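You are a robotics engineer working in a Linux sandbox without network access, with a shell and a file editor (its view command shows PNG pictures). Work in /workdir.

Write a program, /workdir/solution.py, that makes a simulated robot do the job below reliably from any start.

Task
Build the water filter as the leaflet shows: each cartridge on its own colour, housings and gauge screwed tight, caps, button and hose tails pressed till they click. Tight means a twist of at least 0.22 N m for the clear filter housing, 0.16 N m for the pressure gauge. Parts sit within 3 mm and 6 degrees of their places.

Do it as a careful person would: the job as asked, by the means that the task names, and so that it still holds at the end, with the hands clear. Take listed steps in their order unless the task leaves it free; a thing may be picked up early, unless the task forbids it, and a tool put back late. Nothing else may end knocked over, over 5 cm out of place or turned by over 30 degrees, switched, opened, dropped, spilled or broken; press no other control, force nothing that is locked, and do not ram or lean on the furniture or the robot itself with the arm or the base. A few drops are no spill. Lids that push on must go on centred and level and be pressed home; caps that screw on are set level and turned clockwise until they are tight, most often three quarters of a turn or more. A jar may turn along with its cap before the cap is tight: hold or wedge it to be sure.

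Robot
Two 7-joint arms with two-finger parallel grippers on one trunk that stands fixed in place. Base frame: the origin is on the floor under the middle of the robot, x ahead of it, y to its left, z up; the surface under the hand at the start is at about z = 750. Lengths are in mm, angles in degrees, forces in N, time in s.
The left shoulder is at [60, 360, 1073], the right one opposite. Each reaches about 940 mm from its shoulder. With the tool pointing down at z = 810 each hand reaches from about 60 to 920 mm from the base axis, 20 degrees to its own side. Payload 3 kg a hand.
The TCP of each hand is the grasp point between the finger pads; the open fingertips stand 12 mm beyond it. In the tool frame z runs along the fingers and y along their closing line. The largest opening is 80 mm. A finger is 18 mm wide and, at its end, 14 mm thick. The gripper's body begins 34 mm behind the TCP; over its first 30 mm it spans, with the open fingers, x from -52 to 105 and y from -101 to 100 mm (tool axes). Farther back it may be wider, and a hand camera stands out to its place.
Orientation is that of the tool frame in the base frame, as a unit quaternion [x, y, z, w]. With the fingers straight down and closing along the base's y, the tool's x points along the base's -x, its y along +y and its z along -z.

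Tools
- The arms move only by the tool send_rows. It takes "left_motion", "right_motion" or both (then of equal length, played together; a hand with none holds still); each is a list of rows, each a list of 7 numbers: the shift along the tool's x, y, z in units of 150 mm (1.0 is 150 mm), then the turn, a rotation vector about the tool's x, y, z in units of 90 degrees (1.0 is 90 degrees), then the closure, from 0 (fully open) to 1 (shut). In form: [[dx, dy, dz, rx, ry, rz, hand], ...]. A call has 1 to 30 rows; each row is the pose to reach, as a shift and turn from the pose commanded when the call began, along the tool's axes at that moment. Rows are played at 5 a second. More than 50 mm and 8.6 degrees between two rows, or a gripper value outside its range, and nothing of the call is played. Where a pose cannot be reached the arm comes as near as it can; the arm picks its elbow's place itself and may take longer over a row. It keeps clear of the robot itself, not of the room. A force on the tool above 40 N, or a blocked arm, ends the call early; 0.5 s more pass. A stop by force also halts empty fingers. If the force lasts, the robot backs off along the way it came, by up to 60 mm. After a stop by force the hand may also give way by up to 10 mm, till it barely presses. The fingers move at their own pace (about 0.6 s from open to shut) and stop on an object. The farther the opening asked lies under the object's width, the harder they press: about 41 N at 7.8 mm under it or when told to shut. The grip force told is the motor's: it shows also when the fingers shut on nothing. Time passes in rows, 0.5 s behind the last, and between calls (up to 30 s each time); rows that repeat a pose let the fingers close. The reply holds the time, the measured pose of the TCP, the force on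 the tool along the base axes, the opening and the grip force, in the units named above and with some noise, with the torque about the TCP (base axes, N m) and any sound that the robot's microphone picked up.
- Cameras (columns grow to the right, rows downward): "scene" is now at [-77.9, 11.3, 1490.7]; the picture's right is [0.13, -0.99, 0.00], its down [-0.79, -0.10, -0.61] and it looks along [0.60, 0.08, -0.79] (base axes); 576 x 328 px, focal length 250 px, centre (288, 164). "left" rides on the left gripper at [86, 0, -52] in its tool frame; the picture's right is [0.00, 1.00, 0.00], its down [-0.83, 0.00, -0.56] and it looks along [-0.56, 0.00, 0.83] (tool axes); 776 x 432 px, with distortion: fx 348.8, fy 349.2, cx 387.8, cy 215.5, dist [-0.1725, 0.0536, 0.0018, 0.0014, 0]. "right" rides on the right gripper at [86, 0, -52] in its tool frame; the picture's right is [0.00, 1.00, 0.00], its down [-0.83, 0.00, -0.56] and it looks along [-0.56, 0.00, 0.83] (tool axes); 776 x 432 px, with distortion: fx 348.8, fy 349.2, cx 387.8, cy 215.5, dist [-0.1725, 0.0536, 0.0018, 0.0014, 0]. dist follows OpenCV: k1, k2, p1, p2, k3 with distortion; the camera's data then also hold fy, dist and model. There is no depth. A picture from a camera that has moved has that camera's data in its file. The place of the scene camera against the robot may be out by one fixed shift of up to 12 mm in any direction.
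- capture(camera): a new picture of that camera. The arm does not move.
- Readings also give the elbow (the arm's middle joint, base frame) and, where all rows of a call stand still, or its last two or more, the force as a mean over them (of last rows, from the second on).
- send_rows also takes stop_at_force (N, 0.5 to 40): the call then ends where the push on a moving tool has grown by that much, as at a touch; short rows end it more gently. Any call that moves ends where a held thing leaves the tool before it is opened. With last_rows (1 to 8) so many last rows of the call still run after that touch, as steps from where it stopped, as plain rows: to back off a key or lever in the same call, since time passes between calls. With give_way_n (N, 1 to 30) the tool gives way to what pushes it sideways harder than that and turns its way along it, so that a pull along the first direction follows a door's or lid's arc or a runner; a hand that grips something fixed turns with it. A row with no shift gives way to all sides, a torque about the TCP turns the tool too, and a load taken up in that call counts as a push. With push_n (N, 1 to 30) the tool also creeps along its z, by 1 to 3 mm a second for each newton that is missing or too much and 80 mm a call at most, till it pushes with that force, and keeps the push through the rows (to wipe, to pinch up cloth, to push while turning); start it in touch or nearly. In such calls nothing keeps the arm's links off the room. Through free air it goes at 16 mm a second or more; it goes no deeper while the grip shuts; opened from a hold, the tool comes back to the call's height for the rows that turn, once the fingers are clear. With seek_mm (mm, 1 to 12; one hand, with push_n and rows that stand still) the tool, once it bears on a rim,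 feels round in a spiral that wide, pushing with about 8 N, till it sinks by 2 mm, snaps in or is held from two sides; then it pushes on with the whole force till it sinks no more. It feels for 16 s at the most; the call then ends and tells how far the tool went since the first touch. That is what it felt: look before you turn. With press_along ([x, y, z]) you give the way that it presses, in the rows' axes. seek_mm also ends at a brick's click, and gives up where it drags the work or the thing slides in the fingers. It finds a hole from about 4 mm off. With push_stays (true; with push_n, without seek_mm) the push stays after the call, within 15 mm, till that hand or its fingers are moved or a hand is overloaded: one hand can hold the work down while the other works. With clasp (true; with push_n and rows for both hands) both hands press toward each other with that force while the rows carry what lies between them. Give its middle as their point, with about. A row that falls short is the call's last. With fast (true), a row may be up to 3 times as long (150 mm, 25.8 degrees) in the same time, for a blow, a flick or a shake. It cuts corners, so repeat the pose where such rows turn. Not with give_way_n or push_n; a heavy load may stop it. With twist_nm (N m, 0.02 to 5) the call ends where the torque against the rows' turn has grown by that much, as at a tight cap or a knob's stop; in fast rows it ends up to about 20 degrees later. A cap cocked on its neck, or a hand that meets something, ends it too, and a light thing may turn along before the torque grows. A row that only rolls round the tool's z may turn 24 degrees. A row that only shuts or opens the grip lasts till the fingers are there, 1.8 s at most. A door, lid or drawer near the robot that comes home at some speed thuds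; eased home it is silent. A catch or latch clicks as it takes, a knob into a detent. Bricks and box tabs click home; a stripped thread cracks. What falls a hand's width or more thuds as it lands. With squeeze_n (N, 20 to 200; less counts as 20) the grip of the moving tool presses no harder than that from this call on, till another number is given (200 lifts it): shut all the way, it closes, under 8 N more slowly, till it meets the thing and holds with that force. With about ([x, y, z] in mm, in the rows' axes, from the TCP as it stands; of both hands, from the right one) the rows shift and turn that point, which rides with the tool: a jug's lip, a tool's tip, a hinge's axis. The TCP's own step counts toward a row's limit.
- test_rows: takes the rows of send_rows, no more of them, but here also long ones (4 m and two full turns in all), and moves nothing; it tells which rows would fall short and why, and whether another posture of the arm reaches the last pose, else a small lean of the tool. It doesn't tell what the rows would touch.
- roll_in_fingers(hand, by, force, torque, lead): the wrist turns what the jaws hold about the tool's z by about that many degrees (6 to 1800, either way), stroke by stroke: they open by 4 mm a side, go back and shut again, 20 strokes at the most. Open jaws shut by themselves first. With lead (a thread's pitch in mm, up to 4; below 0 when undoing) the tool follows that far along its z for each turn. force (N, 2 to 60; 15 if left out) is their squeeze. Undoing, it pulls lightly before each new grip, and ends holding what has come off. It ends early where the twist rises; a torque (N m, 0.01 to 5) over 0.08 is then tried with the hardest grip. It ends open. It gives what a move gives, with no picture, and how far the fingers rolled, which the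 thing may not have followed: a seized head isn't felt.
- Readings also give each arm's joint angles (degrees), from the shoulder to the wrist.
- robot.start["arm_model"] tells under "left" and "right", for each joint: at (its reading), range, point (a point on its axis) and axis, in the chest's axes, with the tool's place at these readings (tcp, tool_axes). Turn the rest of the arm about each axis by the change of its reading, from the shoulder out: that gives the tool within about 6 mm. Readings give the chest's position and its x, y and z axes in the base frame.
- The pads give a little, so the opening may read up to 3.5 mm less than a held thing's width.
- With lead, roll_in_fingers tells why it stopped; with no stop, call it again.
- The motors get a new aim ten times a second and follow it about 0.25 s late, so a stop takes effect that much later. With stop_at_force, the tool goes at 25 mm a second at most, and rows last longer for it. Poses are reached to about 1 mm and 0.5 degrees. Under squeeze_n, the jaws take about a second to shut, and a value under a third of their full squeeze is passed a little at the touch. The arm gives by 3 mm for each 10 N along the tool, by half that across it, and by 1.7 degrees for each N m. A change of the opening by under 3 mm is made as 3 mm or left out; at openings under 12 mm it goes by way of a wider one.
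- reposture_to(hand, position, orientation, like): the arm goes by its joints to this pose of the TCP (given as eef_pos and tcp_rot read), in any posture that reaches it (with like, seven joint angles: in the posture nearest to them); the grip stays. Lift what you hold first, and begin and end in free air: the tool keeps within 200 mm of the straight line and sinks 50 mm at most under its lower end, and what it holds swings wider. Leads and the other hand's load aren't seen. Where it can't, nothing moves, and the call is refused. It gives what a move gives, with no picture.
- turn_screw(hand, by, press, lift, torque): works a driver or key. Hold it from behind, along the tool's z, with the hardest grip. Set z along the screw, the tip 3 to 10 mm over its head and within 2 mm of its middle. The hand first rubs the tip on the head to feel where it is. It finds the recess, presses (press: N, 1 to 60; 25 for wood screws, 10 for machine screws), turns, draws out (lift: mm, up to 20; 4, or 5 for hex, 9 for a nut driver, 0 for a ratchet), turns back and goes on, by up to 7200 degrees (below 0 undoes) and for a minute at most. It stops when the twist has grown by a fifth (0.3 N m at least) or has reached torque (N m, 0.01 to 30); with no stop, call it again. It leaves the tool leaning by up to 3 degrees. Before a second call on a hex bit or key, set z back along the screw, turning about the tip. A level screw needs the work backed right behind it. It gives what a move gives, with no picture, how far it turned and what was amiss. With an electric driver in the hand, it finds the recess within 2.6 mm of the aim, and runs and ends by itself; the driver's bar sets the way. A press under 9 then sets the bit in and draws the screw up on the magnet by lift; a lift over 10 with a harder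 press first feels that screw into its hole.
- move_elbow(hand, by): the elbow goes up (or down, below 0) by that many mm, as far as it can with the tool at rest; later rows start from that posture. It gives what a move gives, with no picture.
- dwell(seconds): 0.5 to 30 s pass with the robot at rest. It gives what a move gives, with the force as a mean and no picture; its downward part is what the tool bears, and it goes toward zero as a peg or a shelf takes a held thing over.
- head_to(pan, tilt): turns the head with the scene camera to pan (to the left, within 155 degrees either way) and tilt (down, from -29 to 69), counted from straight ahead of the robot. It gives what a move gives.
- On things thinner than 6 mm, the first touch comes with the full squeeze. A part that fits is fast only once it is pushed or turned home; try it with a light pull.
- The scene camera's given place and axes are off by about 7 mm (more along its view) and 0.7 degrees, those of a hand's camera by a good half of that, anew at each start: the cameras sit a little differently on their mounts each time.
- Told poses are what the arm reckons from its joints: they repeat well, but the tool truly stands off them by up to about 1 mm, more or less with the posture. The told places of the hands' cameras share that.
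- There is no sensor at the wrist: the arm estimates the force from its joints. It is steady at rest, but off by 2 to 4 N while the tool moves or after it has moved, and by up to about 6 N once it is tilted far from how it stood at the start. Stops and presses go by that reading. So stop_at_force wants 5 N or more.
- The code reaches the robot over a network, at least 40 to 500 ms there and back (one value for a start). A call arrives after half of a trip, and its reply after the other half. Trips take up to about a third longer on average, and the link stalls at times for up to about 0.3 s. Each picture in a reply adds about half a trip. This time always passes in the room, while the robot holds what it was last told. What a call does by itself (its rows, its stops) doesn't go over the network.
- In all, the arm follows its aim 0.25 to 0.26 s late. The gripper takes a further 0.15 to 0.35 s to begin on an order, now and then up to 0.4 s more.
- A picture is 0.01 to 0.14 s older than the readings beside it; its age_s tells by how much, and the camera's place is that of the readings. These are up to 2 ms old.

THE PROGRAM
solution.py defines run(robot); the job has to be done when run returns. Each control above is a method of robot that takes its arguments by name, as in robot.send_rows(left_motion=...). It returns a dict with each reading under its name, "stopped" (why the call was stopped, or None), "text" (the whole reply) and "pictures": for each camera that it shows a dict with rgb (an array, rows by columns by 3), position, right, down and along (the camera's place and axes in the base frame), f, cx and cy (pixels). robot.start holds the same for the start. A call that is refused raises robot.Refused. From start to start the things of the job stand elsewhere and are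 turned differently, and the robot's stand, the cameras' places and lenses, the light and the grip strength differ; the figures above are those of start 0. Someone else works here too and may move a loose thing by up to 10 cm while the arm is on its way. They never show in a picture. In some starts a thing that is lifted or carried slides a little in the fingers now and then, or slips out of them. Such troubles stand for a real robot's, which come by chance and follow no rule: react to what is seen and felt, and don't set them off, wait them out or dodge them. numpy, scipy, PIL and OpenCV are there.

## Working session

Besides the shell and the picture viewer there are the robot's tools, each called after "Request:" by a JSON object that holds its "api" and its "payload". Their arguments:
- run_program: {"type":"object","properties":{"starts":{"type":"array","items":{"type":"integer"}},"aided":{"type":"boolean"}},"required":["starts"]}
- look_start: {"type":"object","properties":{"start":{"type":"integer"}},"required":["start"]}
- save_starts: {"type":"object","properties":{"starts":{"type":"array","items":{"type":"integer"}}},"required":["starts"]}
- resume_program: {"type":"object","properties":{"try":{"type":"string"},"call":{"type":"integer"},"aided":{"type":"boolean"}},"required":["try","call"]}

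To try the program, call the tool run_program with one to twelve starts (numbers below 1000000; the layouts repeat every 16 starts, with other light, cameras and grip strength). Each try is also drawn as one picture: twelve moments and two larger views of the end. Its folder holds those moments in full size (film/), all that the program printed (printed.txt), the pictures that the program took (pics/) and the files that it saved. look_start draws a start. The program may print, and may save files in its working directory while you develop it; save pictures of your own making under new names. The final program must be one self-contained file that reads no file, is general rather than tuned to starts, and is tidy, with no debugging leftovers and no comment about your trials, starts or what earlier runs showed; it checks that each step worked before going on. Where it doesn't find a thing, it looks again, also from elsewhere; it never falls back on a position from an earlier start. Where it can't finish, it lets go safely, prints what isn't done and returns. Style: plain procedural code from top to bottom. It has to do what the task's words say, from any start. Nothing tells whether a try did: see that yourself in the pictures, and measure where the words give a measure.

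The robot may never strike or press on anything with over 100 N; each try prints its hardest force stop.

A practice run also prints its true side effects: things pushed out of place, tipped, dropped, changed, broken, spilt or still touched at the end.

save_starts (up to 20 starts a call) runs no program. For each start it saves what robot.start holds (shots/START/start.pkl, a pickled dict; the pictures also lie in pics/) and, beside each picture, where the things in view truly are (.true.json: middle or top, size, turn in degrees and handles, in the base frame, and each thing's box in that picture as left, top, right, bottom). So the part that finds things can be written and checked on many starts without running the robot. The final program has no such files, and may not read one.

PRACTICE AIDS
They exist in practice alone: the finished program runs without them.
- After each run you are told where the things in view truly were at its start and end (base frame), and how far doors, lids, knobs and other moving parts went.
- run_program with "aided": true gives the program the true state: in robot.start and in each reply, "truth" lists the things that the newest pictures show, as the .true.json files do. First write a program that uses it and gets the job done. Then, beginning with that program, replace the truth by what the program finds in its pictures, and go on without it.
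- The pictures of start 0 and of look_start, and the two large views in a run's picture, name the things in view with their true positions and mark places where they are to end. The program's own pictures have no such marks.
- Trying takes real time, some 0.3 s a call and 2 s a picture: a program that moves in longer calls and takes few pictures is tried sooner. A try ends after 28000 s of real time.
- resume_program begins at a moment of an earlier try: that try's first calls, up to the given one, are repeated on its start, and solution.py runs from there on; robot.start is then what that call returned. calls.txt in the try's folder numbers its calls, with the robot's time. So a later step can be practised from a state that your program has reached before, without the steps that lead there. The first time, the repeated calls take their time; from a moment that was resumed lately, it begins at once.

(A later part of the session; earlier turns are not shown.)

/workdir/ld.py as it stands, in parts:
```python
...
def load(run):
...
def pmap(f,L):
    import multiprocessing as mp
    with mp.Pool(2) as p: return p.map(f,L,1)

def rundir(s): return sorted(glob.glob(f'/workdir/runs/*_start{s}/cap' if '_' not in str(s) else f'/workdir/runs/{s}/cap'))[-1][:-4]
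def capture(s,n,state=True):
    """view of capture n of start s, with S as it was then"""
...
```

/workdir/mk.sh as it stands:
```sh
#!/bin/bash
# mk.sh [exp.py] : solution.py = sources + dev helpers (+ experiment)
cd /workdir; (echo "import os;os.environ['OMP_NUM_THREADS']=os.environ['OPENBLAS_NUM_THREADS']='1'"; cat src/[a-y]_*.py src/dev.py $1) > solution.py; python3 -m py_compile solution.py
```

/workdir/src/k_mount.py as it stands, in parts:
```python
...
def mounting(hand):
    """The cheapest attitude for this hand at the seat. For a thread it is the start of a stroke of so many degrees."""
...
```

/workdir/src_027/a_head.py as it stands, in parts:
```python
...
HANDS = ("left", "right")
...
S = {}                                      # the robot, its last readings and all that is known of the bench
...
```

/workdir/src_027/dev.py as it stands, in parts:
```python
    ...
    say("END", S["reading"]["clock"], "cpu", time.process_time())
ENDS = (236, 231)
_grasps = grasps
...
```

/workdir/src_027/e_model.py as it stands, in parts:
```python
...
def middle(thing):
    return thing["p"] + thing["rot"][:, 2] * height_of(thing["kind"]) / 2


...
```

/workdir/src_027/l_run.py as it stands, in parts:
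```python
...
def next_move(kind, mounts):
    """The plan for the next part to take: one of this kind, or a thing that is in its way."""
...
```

```bash
cd /workdir; grep -h "^PLAN" runs/027_start228/log.txt | sed -n 8,16p | cut -c1-120; cat > t62.py <<'E'
# replay the planner at given captures
from ld import *
def one(a):
    s,n,step=a
    v=capture(s,n);S['step']=step;S.update(pickle.load(open(rundir(s)+'/maps.pkl','rb')));S['shelf']=740;S['failed']=[]
    t=time.time();mounts={h:mounting(h) for h in HANDS};p=next_move(step[0],mounts)
    return s,n,p['hand'],p['use'],p['part']['kind'],middle(p['part']).round(),round(p['cost']),'askew',np.degrees(np.arcsin(abs(p['part']['rot'][:,2]@p['rot'][:,1]))).round(),p['p'].round(),round(time.time()-t,1)
if __name__=='__main__':
    for r in pmap(one,eval(sys.argv[1])): print(*r)
E
python3 t62.py "[(238,154,('gauge','gauge')),(238,156,('gauge','gauge')),(228,403,('black','black')),(228,406,('black','black'))]" 2>&1 | tail; ls runs/027_start228/cap | sort -n | awk -F. '$1>385&&$1<415{printf "%s ",$1}'
```

```text
PLAN #320 t=872.0 ring>white: right end ring [582.0, -200.0, 772.0] tilt 0 cost 7 mount
PLAN #336 t=909.2 ring>black: right end ring [490.0, -200.0, 772.0] tilt 0 cost 7 mount
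PLAN #352 t=943.9 ring>orange: right end ring [398.0, -200.0, 772.0] tilt 0 cost 10 mount
PLAN #368 t=979.5 white>white: left side white [497.0, 547.0, 764.0] tilt 90 cost 8 mount
PLAN #400 t=1065.4 black>black: left other black [703.0, 411.0, 766.0] tilt 90 cost 63 STAGE
PLAN #412 t=1103.3 black>black: left side black [745.0, 580.0, 767.0] tilt 91 cost 5 mount
PLAN #441 t=1174.3 orange>orange: right end orange [535.0, -110.0, 810.0] tilt 0 cost 0 mount
PLAN #457 t=1210.5 cap>white: right end cap [413.0, -55.0, 764.0] tilt 0 cost 0 mount
PLAN #473 t=1247.5 cap>black: right end cap [667.0, -181.0, 757.0] tilt 0 cost 0 mount
             ~~~~^^^^^^^^^^^^^^^^^^^^^^^
  File "/workdir/ld.py", line 52, in pmap
    with mp.Pool(2) as p: return p.map(f,L,1)
                                 ~~~~~^^^^^^^
    return self._map_async(func, iterable, mapstar, chunksize).get()
           ~~~~~~~~~~~~~~~~~~~~~~~~~~~~~~~~~~~~~~~~~~~~~~~~~~~~~~~^^
    raise self._value
ValueError: min() iterable argument is empty
387 392 394 400 403 406 414 
```

```bash
cd /workdir; python3 t62.py "[(238,154,('gauge','gauge')),(238,156,('gauge','gauge')),(228,403,('black','black')),(228,400,('black','black'))]" 2>&1 | tail
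```

```text
238 154 right other housing [307. 306. 785.] 33 askew 18.0 [288. 270. 785.] 1.9
238 156 right end orange [383. 268. 810.] 4 askew 0.0 [383. 268. 849.] 2.3
228 403 left side housing [598. 466. 785.] 8 askew 0.0 [594. 467. 785.] 2.3
228 400 left side housing [598. 466. 785.] 9 askew 0.0 [594. 467. 785.] 2.3
```

```bash
cd /workdir; sed -i 's/^ENDS = (236, 231)/ENDS = ()/' src/dev.py; (timeout 570 python3 t18.py 96 97 98 100 102 103 109 111 51 53 56 57 58 59 60 62 > v/dry.txt 2>&1 &); sleep 568; cat v/dry.txt | cut -c1-420
```

```text
1 button:Le3 tail:Ls7 tail:Lo53* tail:Rs7 J gauge:Re5 stroke135 ring:Re7 ring:Re7 ring:Re8 white:Le1 black:Le0 orange:Le1 cap:Re1 J cap:Re0 cap:Ro45* cap:Re1 housing:Ls10 J stroke135 housing:Ls10 stroke135 housing:Rs21 stroke135 {'rows': 2454, 'calls': 236} cpu 55
0 housing:Rs19* button:Re9 tail:Rs20 tail:Ro45* tail:Ls9 gauge:Ro61* gauge:Re9 stroke75 ring:Re7 ring:Re7 ring:Re11 white:Le6 J black:Le0 orange:Le0 cap:Re1 J cap:Re2 cap:Re7 housing:Le4 J stroke135 housing:Ls10 stroke135 housing:Rs11 stroke135 {'rows': 2579, 'calls': 247} cpu 60
2 button:Le8 tail:Ls8 tail:Rs11 gauge:Le9 stroke135 ring:Re8 J ring:Re8 ring:Le12 J white:Le0 black:Le0 orange:Le0 cap:Re1 J cap:Re1 cap:Lo56* J cap:Le3 housing:Rs12 J stroke135 housing:Ls13 stroke135 housing:Ls10 stroke135 {'rows': 2349, 'calls': 226} cpu 51
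4 button:Re24 tail:Lo59* J tail:Rs11 orange:Le0* tail:Ro61* J tail:Ls8 gauge:Re5 stroke135 ring:Re7 ring:Re7 ring:Re10 white:Ls8 J housing:Ls9* J black:Ls17 orange:Re0 cap:Re0 cap:Re0 cap:Re6 housing:Re4 stroke135 housing:Rs13 stroke135 housing:Ls14 stroke135 {'rows': 2932, 'calls': 274} cpu 69
6 button:Lo44* button:Re1 tail:Ls11 J white:Le2* J tail:Ls9 gauge:Le5 stroke135 ring:Le11 ring:Re8 ring:Re7 white:Le1 black:Le0 orange:Le0 cap:Le0 cap:Re1 cap:Re1 housing:Le4 stroke135 housing:Rs14 J stroke135 housing:Ls14 stroke135 {'rows': 2348, 'calls': 225} cpu 53
7 housing:Ls7* button:Lo53* button:Le3 tail:Ro53* J tail:Rs9 white:Le0* tail:Ro60* tail:Rs12 gauge:Le4 stroke135 ring:Re8 J ring:Re7 ring:Le13 J white:Le0 black:Le0 orange:Le0 cap:Re1 J cap:Re2 cap:Re4 housing:Re4 stroke135 housing:Ls19 J stroke135 housing:Ls20 stroke135 {'rows': 2856, 'calls': 269} cpu 69
13 button:Le4 tail:Rs12 J housing:Rs11* tail:Rs21 gauge:Le7 stroke135 ring:Re8 J ring:Re10 ring:Le15 J white:Re5 J black:Ls7 J orange:Le3 cap:Re1 J cap:Re3 cap:Le8 J housing:Le3 stroke135 housing:Rs12 J stroke135 housing:Ls14 stroke135 {'rows': 2660, 'calls': 246} cpu 61
15 button:Re1 tail:Ls10 J housing:Rs11* housing:Le2* tail:Ls8 gauge:Re7 stroke135 ring:Re7 ring:Re8 ring:Re14 white:Re0 black:Le1 J orange:Le0 cap:Re1 J cap:Re1 cap:Le5 housing:Le3 stroke135 housing:Le3 stroke135 housing:Ls11 stroke135 {'rows': 2281, 'calls': 222} cpu 52
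3 button:Re12 tail:Ro57* tail:Rs7 orange:Le1* tail:Lo48* tail:Rs6 gauge:Le6 stroke135 ring:Re8 J ring:Re7 ring:Re12 white:Le1 J black:Le0 orange:Le0 cap:Re1 J cap:Re1 cap:Le4 J housing:Ls10 stroke135 housing:Ls10 J stroke135 housing:Ls21 J stroke135 {'rows': 2607, 'calls': 249} cpu 58
5 button:Le0 tail:Rs13 J tail:Ro54* tail:Rs6 gauge:Le6 stroke135 ring:Re8 J ring:Re9 ring:Le12 J white:Le2 black:Le0 orange:Re6 J cap:Re0 cap:Le3 J cap:Ro46* J cap:Re0 housing:Ls15 J stroke135 housing:Ls20 J stroke135 housing:Rs19 stroke135 {'rows': 2583, 'calls': 245} cpu 59
8 button:Le1 tail:Rs34 J white:Le2* tail:Ls6 black:Le1* gauge:Le9 stroke135 ring:Re8 J ring:Re7 ring:Re11 white:Le1 J black:Le0 orange:Le8 cap:Re1 J cap:Re10 cap:Lo45* J cap:Le2 housing:Ls10 stroke135 housing:Ls10 J stroke135 housing:Rs13 stroke135 {'rows': 2559, 'calls': 248} cpu 59
9 white:Re5* button:Re4 housing:Le1* tail:Ls9 orange:Re5* tail:Rs21 gauge:Le6 stroke135 ring:Re8 J ring:Re7 ring:Re10 white:Re0 black:Le1 J orange:Re1 J cap:Re0 cap:Re0 cap:Ro43* cap:Re1 housing:Le4 J stroke135 housing:Ls17 stroke135 housing:Ls24 J stroke135 {'rows': 2545, 'calls': 247} cpu 61
10 button:Le3 tail:Ls12 tail:Rs23 gauge:Re6 stroke135 ring:Re8 ring:Re7 ring:Re7 white:Ls8 J black:Le1 orange:Le0 cap:Le0 cap:Re1 J cap:Ro42* cap:Re0 housing:Rs29 stroke135 housing:Ls9 stroke135 housing:Ls10 stroke135 {'rows': 2386, 'calls': 230} cpu 56
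11 button:Le3 tail:Lo49* tail:Ls7 tail:Lo61* tail:Ls9 gauge:Re4 stroke135 ring:Re7 ring:Re7 ring:Re12 white:Re2 black:Le1 J orange:Le0 cap:Re1 J cap:Re1 cap:Le4 J housing:Ls10 stroke135 housing:Rs13 stroke135 housing:Ls15 stroke135 {'rows': 2366, 'calls': 231} cpu 61
12 button:Ro65* button:Re11 tail:Rs15 orange:Le1* tail:Lo51* tail:Rs10 gauge:Le7 stroke135 ring:Re8 J ring:Re7 ring:Re11 white:Le1 J black:Le0 orange:Le0 cap:Re1 J cap:Re4 cap:Le4 J housing:Ls11 stroke135 housing:Rs10 stroke135 housing:Ls15 stroke135 {'rows': 2564, 'calls': 245} cpu 57
14 button:Le0 tail:Rs9 J tail:Lo52* tail:Ls7 gauge:Re21 stroke135 ring:Re7 ring:Re9 ring:Le12 J white:Le3 black:Le0 orange:Re5 J cap:Re0 cap:Le4 J cap:Lo62* cap:Le2 housing:Ls12 stroke135 housing:Ls14 J stroke135 housing:Rs17 stroke135 {'rows': 2390, 'calls': 233} cpu 42
```

```bash
cd /workdir; ./mk.sh; cp -r src src_028
```

```text
(no output)
```

Request:
{"api": "run_program", "payload": {"starts": [244,254,260,270,240,241,243,245,246,249,251,255], "aided": true}}

```text
start 244: the program ran to its end; ended at 1782 s after 676 calls; force stops 0; side effects: none; picture: runs/028_start244/film.png
truly, at the start (base frame, mm): blue filter base middle [530.0, 110.0, 790.0], turned -90.0 degrees; red sealing ring middle [398.0, -200.0, 772.0], turned -90.0 degrees; white sediment cartridge middle [497.0, 548.0, 766.0], turned -5.0 degrees; red sealing ring middle [490.0, -200.0, 772.0], turned -90.0 degrees; black carbon cartridge middle [703.0, 412.0, 767.0], turned -84.0 degrees; red sealing ring middle [582.0, -200.0, 772.0], turned -90.0 degrees; orange resin cartridge middle [407.0, 9.0, 810.0], turned -169.0 degrees; brass hose tail middle [405.0, 115.0, 766.0], turned 29.0 degrees; brass hose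 tail middle [461.0, -53.0, 766.0], turned -86.0 degrees; yellow air vent button middle [335.0, 376.0, 758.0], turned 143.0 degrees; pressure gauge middle [351.0, 78.0, 772.0], turned -135.0 degrees; green end cap middle [413.0, -55.0, 764.0], turned -162.0 degrees; green end cap middle [332.0, -16.0, 757.0], turned 157.0 degrees; green end cap middle [668.0, -181.0, 757.0], turned -5.0 degrees; clear filter housing middle [327.0, 614.0, 777.0], turned -79.0 degrees; clear filter housing middle [325.0, 219.0, 781.0], turned -127.0 degrees
truly, at the end (base frame, mm): blue filter base middle [526.0, 111.0, 790.0], turned -91.0 degrees; red sealing ring middle [544.0, 25.0, 790.0], turned -73.0 degrees; white sediment cartridge middle [550.0, 195.0, 856.0], turned 179.0 degrees; black carbon cartridge middle [548.0, 110.0, 856.0], turned -129.0 degrees; orange resin cartridge middle [545.0, 25.0, 856.0], turned -170.0 degrees; brass hose tail middle [486.0, 220.0, 806.0], turned -92.0 degrees; brass hose tail middle [481.0, 4.0, 806.0], turned 74.0 degrees; yellow air vent button middle [482.0, 69.0, 796.0], turned 143.0 degrees; pressure gauge middle [485.0, 154.0, 802.0], turned -32.0 degrees; green end cap middle [550.0, 195.0, 909.0], turned -163.0 degrees; green end cap middle [545.0, 25.0, 909.0], turned 156.0 degrees; green end cap middle [548.0, 110.0, 909.0], turned -6.0 degrees; clear filter housing middle [545.0, 25.0, 868.0], turned -163.0 degrees; clear filter housing middle [547.0, 110.0, 868.0], turned -80.0 degrees; clear filter housing middle [550.0, 195.0, 868.0], turned -173.0 degrees; clothes peg jaw middle [550.0, -579.0, 860.0], turned to -0.0 degrees (shut 0.0, open 18.0)
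truly, parts that move: clothes peg jaw turns from 0 (shut) to 18 (open) degrees: -0 at the start, -0 to -0 on the way, -0 at the end
The water filter is built.

start 254: the program ran to its end; ended at 1399 s after 626 calls; force stops 1, the hardest at 40 N; side effects: none; picture: runs/028_start254/film.png
truly, at the start (base frame, mm): blue filter base middle [480.0, 60.0, 790.0], turned -90.0 degrees; red sealing ring middle [348.0, -250.0, 772.0], turned -90.0 degrees; white sediment cartridge middle [440.0, 272.0, 810.0], turned -90.0 degrees; red sealing ring middle [440.0, -250.0, 772.0], turned -90.0 degrees; black carbon cartridge middle [607.0, 209.0, 803.0], turned 68.0 degrees; red sealing ring middle [532.0, -250.0, 772.0], turned -90.0 degrees; orange resin cartridge middle [383.0, 268.0, 810.0], turned 13.0 degrees; brass hose tail middle [451.0, 473.0, 758.0], turned -120.0 degrees; brass hose tail middle [308.0, 87.0, 766.0], turned 29.0 degrees; yellow air vent button middle [374.0, 47.0, 766.0], turned 90.0 degrees; pressure gauge middle [343.0, 205.0, 772.0], turned 28.0 degrees; green end cap middle [290.0, -108.0, 763.0], turned 105.0 degrees; green end cap middle [299.0, -166.0, 764.0], turned 44.0 degrees; green end cap middle [563.0, -133.0, 764.0], turned 128.0 degrees; clear filter housing middle [308.0, 307.0, 785.0], turned -27.0 degrees; clear filter housing middle [465.0, 343.0, 785.0], turned -28.0 degrees
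truly, at the end (base frame, mm): blue filter base middle [480.0, 56.0, 790.0], turned -91.0 degrees; red sealing ring middle [500.0, -29.0, 790.0], turned -91.0 degrees; white sediment cartridge middle [502.0, 140.0, 856.0], turned -90.0 degrees; red sealing ring middle [501.0, 55.0, 790.0], turned -74.0 degrees; black carbon cartridge middle [501.0, 55.0, 856.0], turned 68.0 degrees; orange resin cartridge middle [500.0, -29.0, 856.0], turned 13.0 degrees; brass hose tail middle [436.0, -52.0, 806.0], turned -150.0 degrees; brass hose tail middle [438.0, 164.0, 806.0], turned -105.0 degrees; yellow air vent button middle [437.0, 14.0, 796.0], turned 90.0 degrees; pressure gauge middle [438.0, 99.0, 802.0], turned 42.0 degrees; green end cap middle [500.0, -29.0, 909.0], turned 108.0 degrees; clear filter housing middle [500.0, -29.0, 868.0], turned -49.0 degrees; clear filter housing middle [502.0, 141.0, 868.0], turned 59.0 degrees; clear filter housing middle [501.0, 56.0, 868.0], turned 104.0 degrees; clothes peg jaw middle [500.0, -629.0, 860.0], turned to -0.0 degrees (shut 0.0, open 18.0); clothes peg middle [511.0, -629.0, 860.0], turned -89.0 degrees
truly, parts that move: clothes peg jaw turns from 0 (shut) to 18 (open) degrees: -0 at the start, -0 to -0 on the way, -0 at the end
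Trying again because the housing is not where it was.
The water filter is built.

start 260: the program ran to its end; ended at 1567 s after 691 calls; force stops 3, the hardest at 40 N; side effects: none; picture: runs/028_start260/film.png
truly, at the start (base frame, mm): blue filter base middle [530.0, 110.0, 790.0], turned -90.0 degrees; red sealing ring middle [398.0, -200.0, 772.0], turned -90.0 degrees; white sediment cartridge middle [497.0, 548.0, 766.0], turned -5.0 degrees; red sealing ring middle [490.0, -200.0, 772.0], turned -90.0 degrees; black carbon cartridge middle [703.0, 412.0, 767.0], turned -84.0 degrees; red sealing ring middle [582.0, -200.0, 772.0], turned -90.0 degrees; orange resin cartridge middle [407.0, 9.0, 810.0], turned -169.0 degrees; brass hose tail middle [405.0, 115.0, 766.0], turned 29.0 degrees; brass hose tail middle [461.0, -53.0, 766.0], turned -86.0 degrees; yellow air vent button middle [335.0, 376.0, 758.0], turned 143.0 degrees; pressure gauge middle [351.0, 78.0, 772.0], turned -135.0 degrees; green end cap middle [413.0, -55.0, 764.0], turned -162.0 degrees; green end cap middle [332.0, -16.0, 757.0], turned 157.0 degrees; green end cap middle [668.0, -181.0, 757.0], turned -5.0 degrees; clear filter housing middle [327.0, 614.0, 777.0], turned -79.0 degrees; clear filter housing middle [325.0, 219.0, 781.0], turned -127.0 degrees
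truly, at the end (base frame, mm): blue filter base middle [531.0, 110.0, 790.0], turned -90.0 degrees; red sealing ring middle [552.0, 24.0, 790.0], turned -89.0 degrees; white sediment cartridge middle [552.0, 196.0, 856.0], turned -180.0 degrees; black carbon cartridge middle [552.0, 111.0, 856.0], turned -127.0 degrees; orange resin cartridge middle [552.0, 26.0, 856.0], turned -169.0 degrees; brass hose tail middle [488.0, 218.0, 806.0], turned -93.0 degrees; brass hose tail middle [488.0, 2.0, 806.0], turned 15.0 degrees; yellow air vent button middle [488.0, 68.0, 796.0], turned 144.0 degrees; pressure gauge middle [488.0, 153.0, 802.0], turned -30.0 degrees; green end cap middle [552.0, 111.0, 909.0], turned -173.0 degrees; green end cap middle [552.0, 26.0, 909.0], turned 157.0 degrees; green end cap middle [552.0, 196.0, 909.0], turned -5.0 degrees; clear filter housing middle [552.0, 25.0, 868.0], turned -162.0 degrees; clear filter housing middle [552.0, 110.0, 868.0], turned -79.0 degrees; clear filter housing middle [552.0, 195.0, 868.0], turned -155.0 degrees; clothes peg jaw middle [550.0, -579.0, 860.0], turned to -0.0 degrees (shut 0.0, open 18.0)
truly, parts that move: clothes peg jaw turns from 0 (shut) to 18 (open) degrees: -0 at the start, -0 to -0 on the way, -0 at the end
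Trying again because the fingers did not get the ring.
Trying again because the cap is not where it was.
The water filter is built.

start 270: the program ran to its end; ended at 1510 s after 660 calls; force stops 0; side effects: none; picture: runs/028_start270/film.png
truly, at the start (base frame, mm): blue filter base middle [480.0, 60.0, 790.0], turned -90.0 degrees; red sealing ring middle [348.0, -250.0, 772.0], turned -90.0 degrees; white sediment cartridge middle [440.0, 272.0, 810.0], turned -90.0 degrees; red sealing ring middle [440.0, -250.0, 772.0], turned -90.0 degrees; black carbon cartridge middle [607.0, 210.0, 803.0], turned 68.0 degrees; red sealing ring middle [532.0, -250.0, 772.0], turned -90.0 degrees; orange resin cartridge middle [383.0, 268.0, 810.0], turned 13.0 degrees; brass hose tail middle [451.0, 473.0, 758.0], turned -120.0 degrees; brass hose tail middle [308.0, 88.0, 766.0], turned 29.0 degrees; pressure gauge middle [343.0, 205.0, 772.0], turned 28.0 degrees; green end cap middle [290.0, -108.0, 763.0], turned 105.0 degrees; green end cap middle [299.0, -166.0, 764.0], turned 44.0 degrees; green end cap middle [563.0, -133.0, 764.0], turned 128.0 degrees; clear filter housing middle [308.0, 308.0, 785.0], turned -27.0 degrees; clear filter housing middle [465.0, 343.0, 785.0], turned -28.0 degrees; clear filter housing middle [623.0, 379.0, 777.0], turned 112.0 degrees
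truly, at the end (base frame, mm): blue filter base middle [480.0, 58.0, 790.0], turned -90.0 degrees; red sealing ring middle [501.0, -27.0, 790.0], turned -92.0 degrees; white sediment cartridge middle [501.0, 143.0, 856.0], turned -90.0 degrees; red sealing ring middle [500.0, 58.0, 790.0], turned -74.0 degrees; black carbon cartridge middle [501.0, 59.0, 856.0], turned 69.0 degrees; orange resin cartridge middle [500.0, -27.0, 856.0], turned 13.0 degrees; brass hose tail middle [436.0, -50.0, 806.0], turned -153.0 degrees; brass hose tail middle [437.0, 166.0, 806.0], turned -105.0 degrees; yellow air vent button middle [437.0, 16.0, 796.0], turned 90.0 degrees; pressure gauge middle [437.0, 101.0, 802.0], turned 124.0 degrees; green end cap middle [500.0, -27.0, 909.0], turned 103.0 degrees; clear filter housing middle [501.0, -27.0, 868.0], turned -50.0 degrees; clear filter housing middle [501.0, 143.0, 868.0], turned 60.0 degrees; clear filter housing middle [501.0, 58.0, 868.0], turned 104.0 degrees; clothes peg jaw middle [500.0, -629.0, 860.0], turned to -0.0 degrees (shut 0.0, open 18.0); clothes peg middle [511.0, -629.0, 860.0], turned -89.0 degrees
truly, parts that move: clothes peg jaw turns from 0 (shut) to 18 (open) degrees: -0 at the start, -0 to -0 on the way, -0 at the end
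Trying again because the fingers did not get the gauge.
Trying again because the cap has slipped.
The water filter is built.

start 240: the program ran to its end; ended at 1650 s after 690 calls; force stops 1, the hardest at 40 N; side effects: none; picture: runs/028_start240/film.png
truly, at the start (base frame, mm): blue filter base middle [564.0, 43.0, 790.0], turned 95.0 degrees; red sealing ring middle [398.0, -250.0, 772.0], turned -90.0 degrees; white sediment cartridge middle [423.0, 427.0, 810.0], turned 132.0 degrees; red sealing ring middle [490.0, -250.0, 772.0], turned -90.0 degrees; black carbon cartridge middle [601.0, 307.0, 810.0], turned -173.0 degrees; red sealing ring middle [582.0, -250.0, 772.0], turned -90.0 degrees; orange resin cartridge middle [418.0, 19.0, 810.0], turned 58.0 degrees; brass hose tail middle [434.0, -84.0, 766.0], turned -46.0 degrees; brass hose tail middle [333.0, -34.0, 761.0], turned -178.0 degrees; yellow air vent button middle [386.0, 319.0, 766.0], turned 132.0 degrees; pressure gauge middle [337.0, -332.0, 766.0], turned 172.0 degrees; green end cap middle [493.0, -142.0, 764.0], turned -58.0 degrees; green end cap middle [367.0, -102.0, 764.0], turned 37.0 degrees; green end cap middle [663.0, -138.0, 757.0], turned 153.0 degrees; clear filter housing middle [354.0, 384.0, 784.0], turned -15.0 degrees; clear filter housing middle [374.0, 119.0, 784.0], turned -124.0 degrees
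truly, at the end (base frame, mm): blue filter base middle [563.0, 40.0, 790.0], turned 96.0 degrees; red sealing ring middle [532.0, 123.0, 790.0], turned -58.0 degrees; white sediment cartridge middle [552.0, -46.0, 856.0], turned 132.0 degrees; red sealing ring middle [541.0, 39.0, 790.0], turned -86.0 degrees; black carbon cartridge middle [542.0, 38.0, 856.0], turned -172.0 degrees; red sealing ring middle [551.0, -46.0, 790.0], turned -89.0 degrees; orange resin cartridge middle [533.0, 123.0, 856.0], turned 58.0 degrees; brass hose tail middle [594.0, 152.0, 806.0], turned 94.0 degrees; brass hose tail middle [617.0, -62.0, 806.0], turned -115.0 degrees; yellow air vent button middle [601.0, 87.0, 796.0], turned 103.0 degrees; pressure gauge middle [610.0, 3.0, 802.0], turned 134.0 degrees; green end cap middle [552.0, -46.0, 909.0], turned -59.0 degrees; green end cap middle [542.0, 38.0, 909.0], turned 37.0 degrees; green end cap middle [533.0, 123.0, 909.0], turned 153.0 degrees; clear filter housing middle [551.0, -46.0, 868.0], turned -137.0 degrees; clear filter housing middle [533.0, 123.0, 868.0], turned -35.0 degrees
The water filter is built.

start 241: the program ran to its end; ended at 1434 s after 641 calls; force stops 1, the hardest at 40 N; side effects: none; picture: runs/028_start241/film.png
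truly, at the start (base frame, mm): blue filter base middle [698.0, 3.0, 789.0], turned 87.0 degrees; red sealing ring middle [486.0, -343.0, 772.0], turned -91.0 degrees; white sediment cartridge middle [571.0, 193.0, 810.0], turned -9.0 degrees; red sealing ring middle [578.0, -345.0, 772.0], turned -91.0 degrees; black carbon cartridge middle [701.0, 192.0, 810.0], turned 42.0 degrees; red sealing ring middle [670.0, -347.0, 772.0], turned -91.0 degrees; orange resin cartridge middle [449.0, 211.0, 810.0], turned 144.0 degrees; brass hose tail middle [580.0, 72.0, 766.0], turned 59.0 degrees; brass hose tail middle [503.0, 10.0, 766.0], turned 149.0 degrees; yellow air vent button middle [519.0, -194.0, 766.0], turned -16.0 degrees; pressure gauge middle [506.0, -74.0, 772.0], turned 164.0 degrees; green end cap middle [436.0, 78.0, 763.0], turned 64.0 degrees; green end cap middle [587.0, -209.0, 764.0], turned 21.0 degrees; green end cap middle [692.0, -191.0, 764.0], turned -113.0 degrees; clear filter housing middle [469.0, 345.0, 783.0], turned -10.0 degrees; clear filter housing middle [583.0, 326.0, 784.0], turned 104.0 degrees
truly, at the end (base frame, mm): blue filter base middle [701.0, -1.0, 789.0], turned 88.0 degrees; red sealing ring middle [683.0, 84.0, 789.0], turned 166.0 degrees; white sediment cartridge middle [680.0, -86.0, 856.0], turned -8.0 degrees; red sealing ring middle [677.0, -86.0, 789.0], turned -89.0 degrees; black carbon cartridge middle [683.0, -1.0, 856.0], turned 42.0 degrees; red sealing ring middle [680.0, -1.0, 789.0], turned -88.0 degrees; orange resin cartridge middle [685.0, 84.0, 856.0], turned 145.0 degrees; brass hose tail middle [748.0, 105.0, 803.0], turned -29.0 degrees; brass hose tail middle [742.0, -111.0, 803.0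], turned 119.0 degrees; yellow air vent button middle [746.0, 40.0, 794.0], turned -13.0 degrees; pressure gauge middle [743.0, -45.0, 800.0], turned -119.0 degrees; green end cap middle [687.0, 84.0, 908.0], turned 62.0 degrees; green end cap middle [682.0, -86.0, 908.0], turned 22.0 degrees; green end cap middle [684.0, -1.0, 908.0], turned -113.0 degrees; clear filter housing middle [685.0, 84.0, 868.0], turned -76.0 degrees; clear filter housing middle [680.0, -86.0, 868.0], turned 85.0 degrees
truly, parts that move: clothes peg jaw turns from 0 (shut) to 18 (open) degrees: -0 at the start, -0 to -0 on the way, -0 at the end
The water filter is built.

start 243: the program ran to its end; ended at 1443 s after 656 calls; force stops 1, the hardest at 40 N; side effects: none; picture: runs/028_start243/film.png
truly, at the start (base frame, mm): blue filter base middle [528.0, 75.0, 790.0], turned -91.0 degrees; red sealing ring middle [405.0, -297.0, 772.0], turned -90.0 degrees; white sediment cartridge middle [532.0, 251.0, 810.0], turned -88.0 degrees; red sealing ring middle [497.0, -297.0, 772.0], turned -90.0 degrees; black carbon cartridge middle [639.0, 255.0, 810.0], turned -176.0 degrees; red sealing ring middle [589.0, -297.0, 772.0], turned -90.0 degrees; orange resin cartridge middle [413.0, 143.0, 810.0], turned -113.0 degrees; brass hose tail middle [386.0, 26.0, 766.0], turned 116.0 degrees; brass hose tail middle [433.0, 74.0, 766.0], turned 148.0 degrees; yellow air vent button middle [366.0, 201.0, 766.0], turned 100.0 degrees; pressure gauge middle [331.0, -106.0, 764.0], turned -96.0 degrees; green end cap middle [364.0, -193.0, 764.0], turned -124.0 degrees; green end cap middle [419.0, -60.0, 764.0], turned 6.0 degrees; green end cap middle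 [721.0, -227.0, 757.0], turned 158.0 degrees; clear filter housing middle [371.0, 318.0, 785.0], turned 33.0 degrees; clear filter housing middle [499.0, 378.0, 784.0], turned 82.0 degrees
truly, at the end (base frame, mm): blue filter base middle [529.0, 74.0, 790.0], turned -92.0 degrees; red sealing ring middle [548.0, -11.0, 790.0], turned -76.0 degrees; white sediment cartridge middle [553.0, 159.0, 856.0], turned -89.0 degrees; red sealing ring middle [550.0, 73.0, 790.0], turned -85.0 degrees; black carbon cartridge middle [551.0, 74.0, 856.0], turned -176.0 degrees; orange resin cartridge middle [547.0, -12.0, 856.0], turned -114.0 degrees; brass hose tail middle [490.0, 183.0, 806.0], turned -154.0 degrees; brass hose tail middle [483.0, -32.0, 806.0], turned -93.0 degrees; yellow air vent button middle [485.0, 33.0, 796.0], turned 100.0 degrees; pressure gauge middle [488.0, 118.0, 802.0], turned -52.0 degrees; green end cap middle [547.0, -12.0, 909.0], turned -124.0 degrees; green end cap middle [553.0, 159.0, 909.0], turned 157.0 degrees; clear filter housing middle [548.0, -11.0, 868.0], turned 86.0 degrees; clear filter housing middle [553.0, 158.0, 868.0], turned 63.0 degrees; clear filter housing middle [550.0, 73.0, 868.0], turned 85.0 degrees; clothes peg jaw middle [550.0, -679.0, 860.0], turned to -0.0 degrees (shut 0.0, open 18.0)
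truly, parts that move: clothes peg jaw turns from 0 (shut) to 18 (open) degrees: -0 at the start, -0 to -0 on the way, -0 at the end
The water filter is built.

start 245: the program ran to its end; ended at 1557 s after 645 calls; force stops 0; side effects: none; picture: runs/028_start245/film.png
truly, at the start (base frame, mm): blue filter base middle [481.0, 51.0, 790.0], turned -78.0 degrees; red sealing ring middle [353.0, -289.0, 772.0], turned -90.0 degrees; white sediment cartridge middle [450.0, 255.0, 810.0], turned 104.0 degrees; red sealing ring middle [445.0, -290.0, 772.0], turned -90.0 degrees; black carbon cartridge middle [565.0, 258.0, 810.0], turned -7.0 degrees; red sealing ring middle [537.0, -290.0, 772.0], turned -90.0 degrees; orange resin cartridge middle [398.0, 268.0, 810.0], turned -13.0 degrees; brass hose tail middle [330.0, 189.0, 766.0], turned -82.0 degrees; brass hose tail middle [333.0, 117.0, 766.0], turned -98.0 degrees; yellow air vent button middle [330.0, -6.0, 766.0], turned 113.0 degrees; pressure gauge middle [380.0, -151.0, 772.0], turned 86.0 degrees; green end cap middle [329.0, -134.0, 764.0], turned -172.0 degrees; green end cap middle [467.0, -149.0, 764.0], turned 166.0 degrees; green end cap middle [597.0, -200.0, 762.0], turned 164.0 degrees; clear filter housing middle [322.0, 340.0, 784.0], turned 12.0 degrees; clear filter housing middle [431.0, 403.0, 783.0], turned 40.0 degrees
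truly, at the end (base frame, mm): blue filter base middle [482.0, 52.0, 790.0], turned -78.0 degrees; red sealing ring middle [519.0, -27.0, 790.0], turned -88.0 degrees; white sediment cartridge middle [486.0, 139.0, 856.0], turned 104.0 degrees; red sealing ring middle [502.0, 57.0, 790.0], turned -58.0 degrees; black carbon cartridge middle [503.0, 56.0, 856.0], turned -7.0 degrees; orange resin cartridge middle [520.0, -27.0, 856.0], turned -13.0 degrees; brass hose tail middle [461.0, -63.0, 806.0], turned -138.0 degrees; brass hose tail middle [418.0, 149.0, 806.0], turned -148.0 degrees; yellow air vent button middle [448.0, 2.0, 796.0], turned 112.0 degrees; pressure gauge middle [431.0, 85.0, 802.0], turned 81.0 degrees; green end cap middle [520.0, -27.0, 909.0], turned -45.0 degrees; clear filter housing middle [519.0, -27.0, 868.0], turned -72.0 degrees; clear filter housing middle [502.0, 56.0, 868.0], turned 108.0 degrees; clear filter housing middle [485.0, 139.0, 868.0], turned 107.0 degrees; clothes peg jaw middle [500.0, -679.0, 860.0], turned to -0.0 degrees (shut 0.0, open 18.0); clothes peg middle [511.0, -679.0, 860.0], turned -89.0 degrees
truly, parts that move: clothes peg jaw turns from 0 (shut) to 18 (open) degrees: -0 at the start, -0 to -0 on the way, -0 at the end
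Trying again because the gauge is not where it was.
The water filter is built.

start 246: the program ran to its end; ended at 1284 s after 570 calls; force stops 0; side effects: none; picture: runs/028_start246/film.png
truly, at the start (base frame, mm): blue filter base middle [680.0, 60.0, 790.0], turned -90.0 degrees; red sealing ring middle [548.0, -250.0, 772.0], turned -90.0 degrees; white sediment cartridge middle [565.0, 217.0, 810.0], turned 163.0 degrees; red sealing ring middle [640.0, -250.0, 772.0], turned -90.0 degrees; black carbon cartridge middle [803.0, 290.0, 803.0], turned -12.0 degrees; red sealing ring middle [732.0, -250.0, 772.0], turned -90.0 degrees; orange resin cartridge middle [558.0, 305.0, 810.0], turned -145.0 degrees; brass hose tail middle [605.0, -140.0, 766.0], turned -17.0 degrees; brass hose tail middle [512.0, 204.0, 766.0], turned -18.0 degrees; yellow air vent button middle [485.0, -118.0, 762.0], turned 35.0 degrees; pressure gauge middle [532.0, 52.0, 772.0], turned 72.0 degrees; green end cap middle [552.0, -8.0, 764.0], turned -151.0 degrees; green end cap middle [572.0, -85.0, 764.0], turned 38.0 degrees; green end cap middle [716.0, -118.0, 764.0], turned -79.0 degrees; clear filter housing middle [641.0, 265.0, 833.0], turned -173.0 degrees; clear filter housing middle [536.0, 134.0, 785.0], turned -55.0 degrees
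truly, at the end (base frame, mm): blue filter base middle [680.0, 60.0, 790.0], turned -90.0 degrees; red sealing ring middle [700.0, 146.0, 790.0], turned -106.0 degrees; white sediment cartridge middle [700.0, 145.0, 856.0], turned 163.0 degrees; red sealing ring middle [701.0, 61.0, 790.0], turned -92.0 degrees; black carbon cartridge middle [701.0, 61.0, 856.0], turned -12.0 degrees; red sealing ring middle [700.0, -25.0, 790.0], turned -93.0 degrees; orange resin cartridge middle [701.0, -25.0, 856.0], turned -147.0 degrees; brass hose tail middle [637.0, 168.0, 806.0], turned 92.0 degrees; brass hose tail middle [637.0, -48.0, 806.0], turned 88.0 degrees; yellow air vent button middle [637.0, 18.0, 796.0], turned 29.0 degrees; pressure gauge middle [637.0, 103.0, 802.0], turned 72.0 degrees; green end cap middle [701.0, 61.0, 909.0], turned 38.0 degrees; green end cap middle [701.0, -25.0, 909.0], turned -79.0 degrees; clear filter housing middle [701.0, 145.0, 868.0], turned 179.0 degrees; clear filter housing middle [701.0, 60.0, 868.0], turned -79.0 degrees; clear filter housing middle [920.0, 398.0, 777.0], turned -50.0 degrees
Trying again because the housing has slipped.
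Trying again because no hand can get at the housing.
Trying again because no hand can get at the housing.
Trying again because no hand can get at the housing.
Trying again because no hand can get at the housing.
Trying again because no hand can get at the housing.
Trying again because no hand can get at the housing.
Trying again because no hand can get at the housing.
Trying again because no hand can get at the housing.
Trying again because no hand can get at the housing.
Trying again because no hand can get at the housing.
Trying again because no hand can get at the housing.
Trying again because no hand can get at the housing.
Stopped because no hand can get at the housing. Not done: housing (orange)

start 249: the program ran to its end; ended at 1793 s after 720 calls; force stops 0; side effects: none; picture: runs/028_start249/film.png
truly, at the start (base frame, mm): blue filter base middle [530.0, 110.0, 790.0], turned -90.0 degrees; red sealing ring middle [398.0, -200.0, 772.0], turned -90.0 degrees; white sediment cartridge middle [398.0, 203.0, 810.0], turned -95.0 degrees; red sealing ring middle [490.0, -200.0, 772.0], turned -90.0 degrees; black carbon cartridge middle [616.0, 292.0, 810.0], turned 164.0 degrees; red sealing ring middle [582.0, -200.0, 772.0], turned -90.0 degrees; orange resin cartridge middle [422.0, 277.0, 810.0], turned -17.0 degrees; brass hose tail middle [377.0, 252.0, 766.0], turned -57.0 degrees; brass hose tail middle [388.0, -40.0, 766.0], turned -135.0 degrees; yellow air vent button middle [352.0, 175.0, 766.0], turned -31.0 degrees; pressure gauge middle [377.0, 111.0, 772.0], turned -34.0 degrees; green end cap middle [335.0, -53.0, 761.0], turned -160.0 degrees; green end cap middle [432.0, -62.0, 764.0], turned -78.0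 degrees; green end cap middle [609.0, -89.0, 764.0], turned 135.0 degrees; clear filter housing middle [401.0, 400.0, 785.0], turned 79.0 degrees; clear filter housing middle [495.0, 288.0, 833.0], turned 86.0 degrees
truly, at the end (base frame, mm): blue filter base middle [531.0, 108.0, 790.0], turned -91.0 degrees; red sealing ring middle [551.0, 24.0, 790.0], turned -92.0 degrees; white sediment cartridge middle [554.0, 193.0, 856.0], turned -80.0 degrees; red sealing ring middle [551.0, 108.0, 790.0], turned -88.0 degrees; black carbon cartridge middle [552.0, 109.0, 856.0], turned 164.0 degrees; orange resin cartridge middle [551.0, 23.0, 856.0], turned -15.0 degrees; brass hose tail middle [487.0, 1.0, 806.0], turned -31.0 degrees; brass hose tail middle [490.0, 217.0, 806.0], turned 90.0 degrees; yellow air vent button middle [488.0, 66.0, 796.0], turned -20.0 degrees; pressure gauge middle [489.0, 151.0, 802.0], turned -35.0 degrees; green end cap middle [551.0, 23.0, 909.0], turned 106.0 degrees; green end cap middle [552.0, 109.0, 909.0], turned 135.0 degrees; clear filter housing middle [551.0, 23.0, 868.0], turned 107.0 degrees; clear filter housing middle [554.0, 193.0, 868.0], turned -85.0 degrees; clear filter housing middle [552.0, 108.0, 868.0], turned 106.0 degrees; clothes peg jaw middle [550.0, -579.0, 860.0], turned to -0.0 degrees (shut 0.0, open 18.0)
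truly, parts that move: clothes peg jaw turns from 0 (shut) to 18 (open) degrees: -0 at the start, -0 to -0 on the way, -0 at the end
Trying again because the tail has slipped.
Trying again because the housing has slipped.
The water filter is built.

start 251: the program ran to its end; ended at 1497 s after 666 calls; force stops 1, the hardest at 40 N; side effects: none; picture: runs/028_start251/film.png
truly, at the start (base frame, mm): blue filter base middle [581.0, -101.0, 790.0], turned 91.0 degrees; red sealing ring middle [406.0, -412.0, 772.0], turned -91.0 degrees; white sediment cartridge middle [421.0, -181.0, 810.0], turned 84.0 degrees; red sealing ring middle [498.0, -413.0, 772.0], turned -91.0 degrees; black carbon cartridge middle [611.0, 74.0, 810.0], turned 59.0 degrees; red sealing ring middle [590.0, -415.0, 772.0], turned -91.0 degrees; orange resin cartridge middle [510.0, 132.0, 810.0], turned 42.0 degrees; brass hose tail middle [381.0, -21.0, 766.0], turned -137.0 degrees; brass hose tail middle [341.0, -162.0, 761.0], turned -138.0 degrees; yellow air vent button middle [362.0, -111.0, 766.0], turned 130.0 degrees; pressure gauge middle [411.0, 37.0, 772.0], turned -173.0 degrees; green end cap middle [336.0, -201.0, 757.0], turned 58.0 degrees; green end cap middle [497.0, -273.0, 764.0], turned -11.0 degrees; green end cap middle [637.0, -290.0, 764.0], turned 58.0 degrees; clear filter housing middle [397.0, 198.0, 784.0], turned 26.0 degrees; clear filter housing middle [495.0, 233.0, 784.0], turned -62.0 degrees
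truly, at the end (base frame, mm): blue filter base middle [581.0, -100.0, 790.0], turned 91.0 degrees; red sealing ring middle [558.0, -16.0, 790.0], turned -99.0 degrees; white sediment cartridge middle [562.0, -185.0, 856.0], turned 83.0 degrees; red sealing ring middle [561.0, -100.0, 790.0], turned -93.0 degrees; black carbon cartridge middle [561.0, -101.0, 856.0], turned 59.0 degrees; red sealing ring middle [561.0, -186.0, 790.0], turned -103.0 degrees; orange resin cartridge middle [559.0, -16.0, 856.0], turned 43.0 degrees; brass hose tail middle [626.0, -207.0, 806.0], turned 96.0 degrees; brass hose tail middle [622.0, 9.0, 806.0], turned -82.0 degrees; yellow air vent button middle [623.0, -57.0, 796.0], turned 146.0 degrees; pressure gauge middle [625.0, -142.0, 802.0], turned -164.0 degrees; green end cap middle [559.0, -16.0, 909.0], turned 56.0 degrees; green end cap middle [562.0, -185.0, 909.0], turned -11.0 degrees; green end cap middle [561.0, -101.0, 909.0], turned 58.0 degrees; clear filter housing middle [560.0, -101.0, 868.0], turned -72.0 degrees; clear filter housing middle [562.0, -186.0, 868.0], turned 84.0 degrees
Trying again because the ring has slipped.
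Trying again because the ring has slipped.
Trying again because the cap has slipped.
The water filter is built.

start 255: the program ran to its end; ended at 1196 s after 319 calls; force stops 0; side effects: none; picture: runs/028_start255/film.png
truly, at the start (base frame, mm): blue filter base middle [528.0, -99.0, 790.0], turned -1.0 degrees; red sealing ring middle [392.0, -388.0, 772.0], turned -90.0 degrees; white sediment cartridge middle [349.0, 15.0, 810.0], turned 104.0 degrees; red sealing ring middle [484.0, -388.0, 772.0], turned -90.0 degrees; black carbon cartridge middle [553.0, 160.0, 810.0], turned 22.0 degrees; red sealing ring middle [576.0, -389.0, 772.0], turned -90.0 degrees; orange resin cartridge middle [527.0, 255.0, 810.0], turned -168.0 degrees; brass hose tail middle [425.0, 214.0, 766.0], turned -18.0 degrees; brass hose tail middle [409.0, 88.0, 766.0], turned -65.0 degrees; yellow air vent button middle [526.0, -269.0, 766.0], turned 68.0 degrees; pressure gauge middle [345.0, 191.0, 772.0], turned -115.0 degrees; green end cap middle [373.0, -222.0, 764.0], turned -168.0 degrees; green end cap middle [484.0, -244.0, 764.0], turned -171.0 degrees; green end cap middle [654.0, -385.0, 757.0], turned 56.0 degrees; clear filter housing middle [356.0, 266.0, 784.0], turned -60.0 degrees; clear filter housing middle [453.0, 275.0, 833.0], turned -179.0 degrees
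truly, at the end (base frame, mm): blue filter base middle [528.0, -99.0, 790.0], turned -1.0 degrees; red sealing ring middle [392.0, -388.0, 772.0], turned -90.0 degrees; white sediment cartridge middle [776.0, 355.0, 803.0], turned 104.0 degrees; red sealing ring middle [484.0, -388.0, 772.0], turned -90.0 degrees; black carbon cartridge middle [553.0, 160.0, 810.0], turned 22.0 degrees; red sealing ring middle [576.0, -389.0, 772.0], turned -90.0 degrees; orange resin cartridge middle [527.0, 255.0, 810.0], turned -168.0 degrees; brass hose tail middle [425.0, 214.0, 766.0], turned -18.0 degrees; brass hose tail middle [416.0, 89.0, 766.0], turned -7.0 degrees; yellow air vent button middle [526.0, -269.0, 766.0], turned 68.0 degrees; pressure gauge middle [345.0, 191.0, 772.0], turned -115.0 degrees; green end cap middle [373.0, -222.0, 764.0], turned -168.0 degrees; green end cap middle [484.0, -244.0, 764.0], turned -171.0 degrees; green end cap middle [654.0, -385.0, 757.0], turned 56.0 degrees; clear filter housing middle [356.0, 266.0, 784.0], turned -60.0 degrees; clear filter housing middle [453.0, 275.0, 833.0], turned -179.0 degrees
Trying again because the button is not where it was.
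Trying again because the button is not to be seen.
Trying again because the fingers did not get the button.
Trying again because the fingers did not get the button.
Trying again because the button is not where it was.
Trying again because the fingers did not get the button.
Trying again because the button is not where it was.
Trying again because the button is not where it was.
Trying again because the button is not where it was.
Trying again because the button is not where it was.
Trying again because the button is not where it was.
Trying again because the button is not where it was.
Trying again because the button is not where it was.
Stopped because the fingers did not get the button. Not done: button (button), tail (in), tail (out), gauge (gauge), ring (white), ring (black), ring (orange), white (white), black (black), orange (orange), cap (white), cap (black), cap (orange), housing (white), housing (black), housing (orange)
```

```bash
cd /workdir; grep -h "^STOCK\|^PLAN\|^TROUBLE" runs/028_start255/log.txt | sed -E 's/ring\[[^;]*; //g; s/cap\[[^;]*; //g' | cut -c1-360 | head -24
```

```text
STOCK base[527 -99 790]t0s0.79; orange[526 255 810]t0s0.73; black[552 160 810]t0s0.75; housing[453 274 833]t0s0.56; housing[354 265 784]t90s0.48; housing[564 318 778]t89s0.40; white[349 14 810]t0s0.33; tail[425 213 767]t100s0.53; tail[525 -269 775]t0s0.48; gauge[345 190 772]t0s0.37 MISSING {'button': 1}
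STOCK base[527 -99 790]t0s0.82; orange[526 255 810]t0s0.75; black[552 160 810]t0s0.77; housing[453 274 833]t0s0.55; housing[355 265 784]t90s0.56; housing[564 318 779]t91s0.54; tail[425 213 767]t98s0.51; tail[525 -269 775]t0s0.47; white[349 14 810]t0s0.31; button[415 93 758]t0s0.24; gauge[345 190 772]t0s0.42 MISSING {}
PLAN #70 t=202.5 button>button: left end button [415.0, 93.0, 758.0] tilt 0 cost 6 mount
TROUBLE #76 the button is not where it was
STOCK base[528 -100 790]t0s0.57; orange[526 254 810]t0s0.72; black[553 159 810]t0s0.76; housing[453 274 833]t0s0.53; housing[564 318 779]t91s0.54; tail[425 213 766]t99s0.53; tail[525 -269 775]t0s0.47; gauge[345 190 771]t0s0.45; housing[355 265 785]t91s0.39; white[349 14 810]t0s0.28 MISSING {'button': 1}
STOCK base[527 -99 790]t0s0.80; orange[526 255 810]t0s0.73; black[552 159 810]t0s0.78; housing[452 274 833]t0s0.53; tail[425 213 766]t99s0.46; tail[525 -269 775]t0s0.46; gauge[344 190 772]t0s0.46; housing[354 265 784]t90s0.41; housing[564 318 777]t90s0.43; white[349 14 810]t0s0.43 MISSING {'button': 1}
TROUBLE #116 the button is not to be seen
STOCK base[527 -99 790]t0s0.80; orange[526 255 810]t0s0.73; black[552 159 810]t0s0.78; housing[452 274 833]t0s0.53; tail[425 213 766]t99s0.46; tail[525 -269 775]t0s0.46; gauge[344 190 772]t0s0.46; housing[354 265 784]t90s0.41; housing[564 318 777]t90s0.43; white[349 14 810]t0s0.43 MISSING {'button': 1}
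STOCK base[527 -99 790]t0s0.69; orange[526 255 810]t0s0.73; black[552 159 810]t0s0.75; housing[452 274 833]t0s0.55; tail[425 213 767]t101s0.49; housing[564 318 777]t90s0.47; housing[355 265 785]t91s0.45; tail[525 -270 775]t0s0.45; button[412 97 765]t0s0.38; gauge[344 190 772]t0s0.45; white[349 14 810]t0s0.44 MISSING {}
PLAN #162 t=519.1 button>button: right end button [412.0, 97.0, 765.0] tilt 0 cost 3 mount
TROUBLE #167 the fingers did not get the button
STOCK base[527 -99 790]t0s0.65; orange[526 255 810]t0s0.87; black[552 160 810]t0s0.88; housing[452 275 833]t0s0.55; tail[425 214 766]t100s0.68; housing[564 318 777]t90s0.47; housing[355 265 785]t91s0.51; tail[525 -270 775]t0s0.45; gauge[344 191 772]t0s0.56; white[348 15 810]t0s0.62; button[412 97 766]t85s0.47 MISSING {}
PLAN #174 t=582.9 button>button: left other button [412.0, 97.0, 766.0] tilt 85 cost 52 STAGE
TROUBLE #181 the fingers did not get the button
STOCK base[528 -100 790]t0s0.56; orange[526 254 810]t0s0.72; black[552 159 810]t0s0.73; housing[453 274 833]t0s0.50; tail[425 213 765]t103s0.54; housing[564 318 777]t90s0.47; tail[525 -270 775]t0s0.45; gauge[345 190 772]t0s0.46; housing[355 265 784]t90s0.43; button[411 92 762]t94s0.36; white[349 14 810]t0s0.28 MISSING {}
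PLAN #189 t=635.6 button>button: left other button [411.0, 92.0, 762.0] tilt 94 cost 64 STAGE
TROUBLE #194 the button is not where it was
STOCK base[528 -100 790]t0s0.54; orange[526 254 810]t0s0.70; black[553 159 810]t0s0.71; housing[453 274 833]t0s0.52; tail[425 213 765]t100s0.53; housing[564 318 777]t90s0.47; tail[525 -270 775]t0s0.45; housing[355 265 784]t91s0.40; white[349 14 810]t0s0.30; button[414 92 765]t17s0.39; gauge[345 190 772]t0s0.44 MISSING {}
PLAN #201 t=685.0 button>button: right other button [414.0, 92.0, 765.0] tilt 17 cost 69 STAGE
TROUBLE #208 the fingers did not get the button
STOCK base[527 -99 790]t0s0.61; orange[526 254 810]t0s0.85; black[552 160 810]t0s0.84; housing[452 274 833]t0s0.55; tail[425 214 766]t100s0.65; housing[564 318 777]t90s0.47; tail[525 -270 775]t0s0.45; housing[355 265 784]t91s0.50; white[348 15 810]t0s0.63; gauge[344 190 772]t0s0.53; button[414 93 765]t0s0.34 MISSING {}
PLAN #215 t=744.0 button>button: left end button [414.0, 93.0, 765.0] tilt 0 cost 4 mount
TROUBLE #220 the button is not where it was
STOCK base[528 -100 790]t0s0.55; orange[526 255 810]t0s0.71; black[553 160 810]t0s0.71; housing[453 274 833]t0s0.50; tail[425 213 765]t99s0.50; housing[564 318 777]t90s0.47; tail[525 -270 775]t0s0.45; gauge[345 190 771]t0s0.48; housing[355 265 784]t91s0.35; button[410 91 772]t19s0.37; white[349 14 810]t0s0.26 MISSING {}
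```

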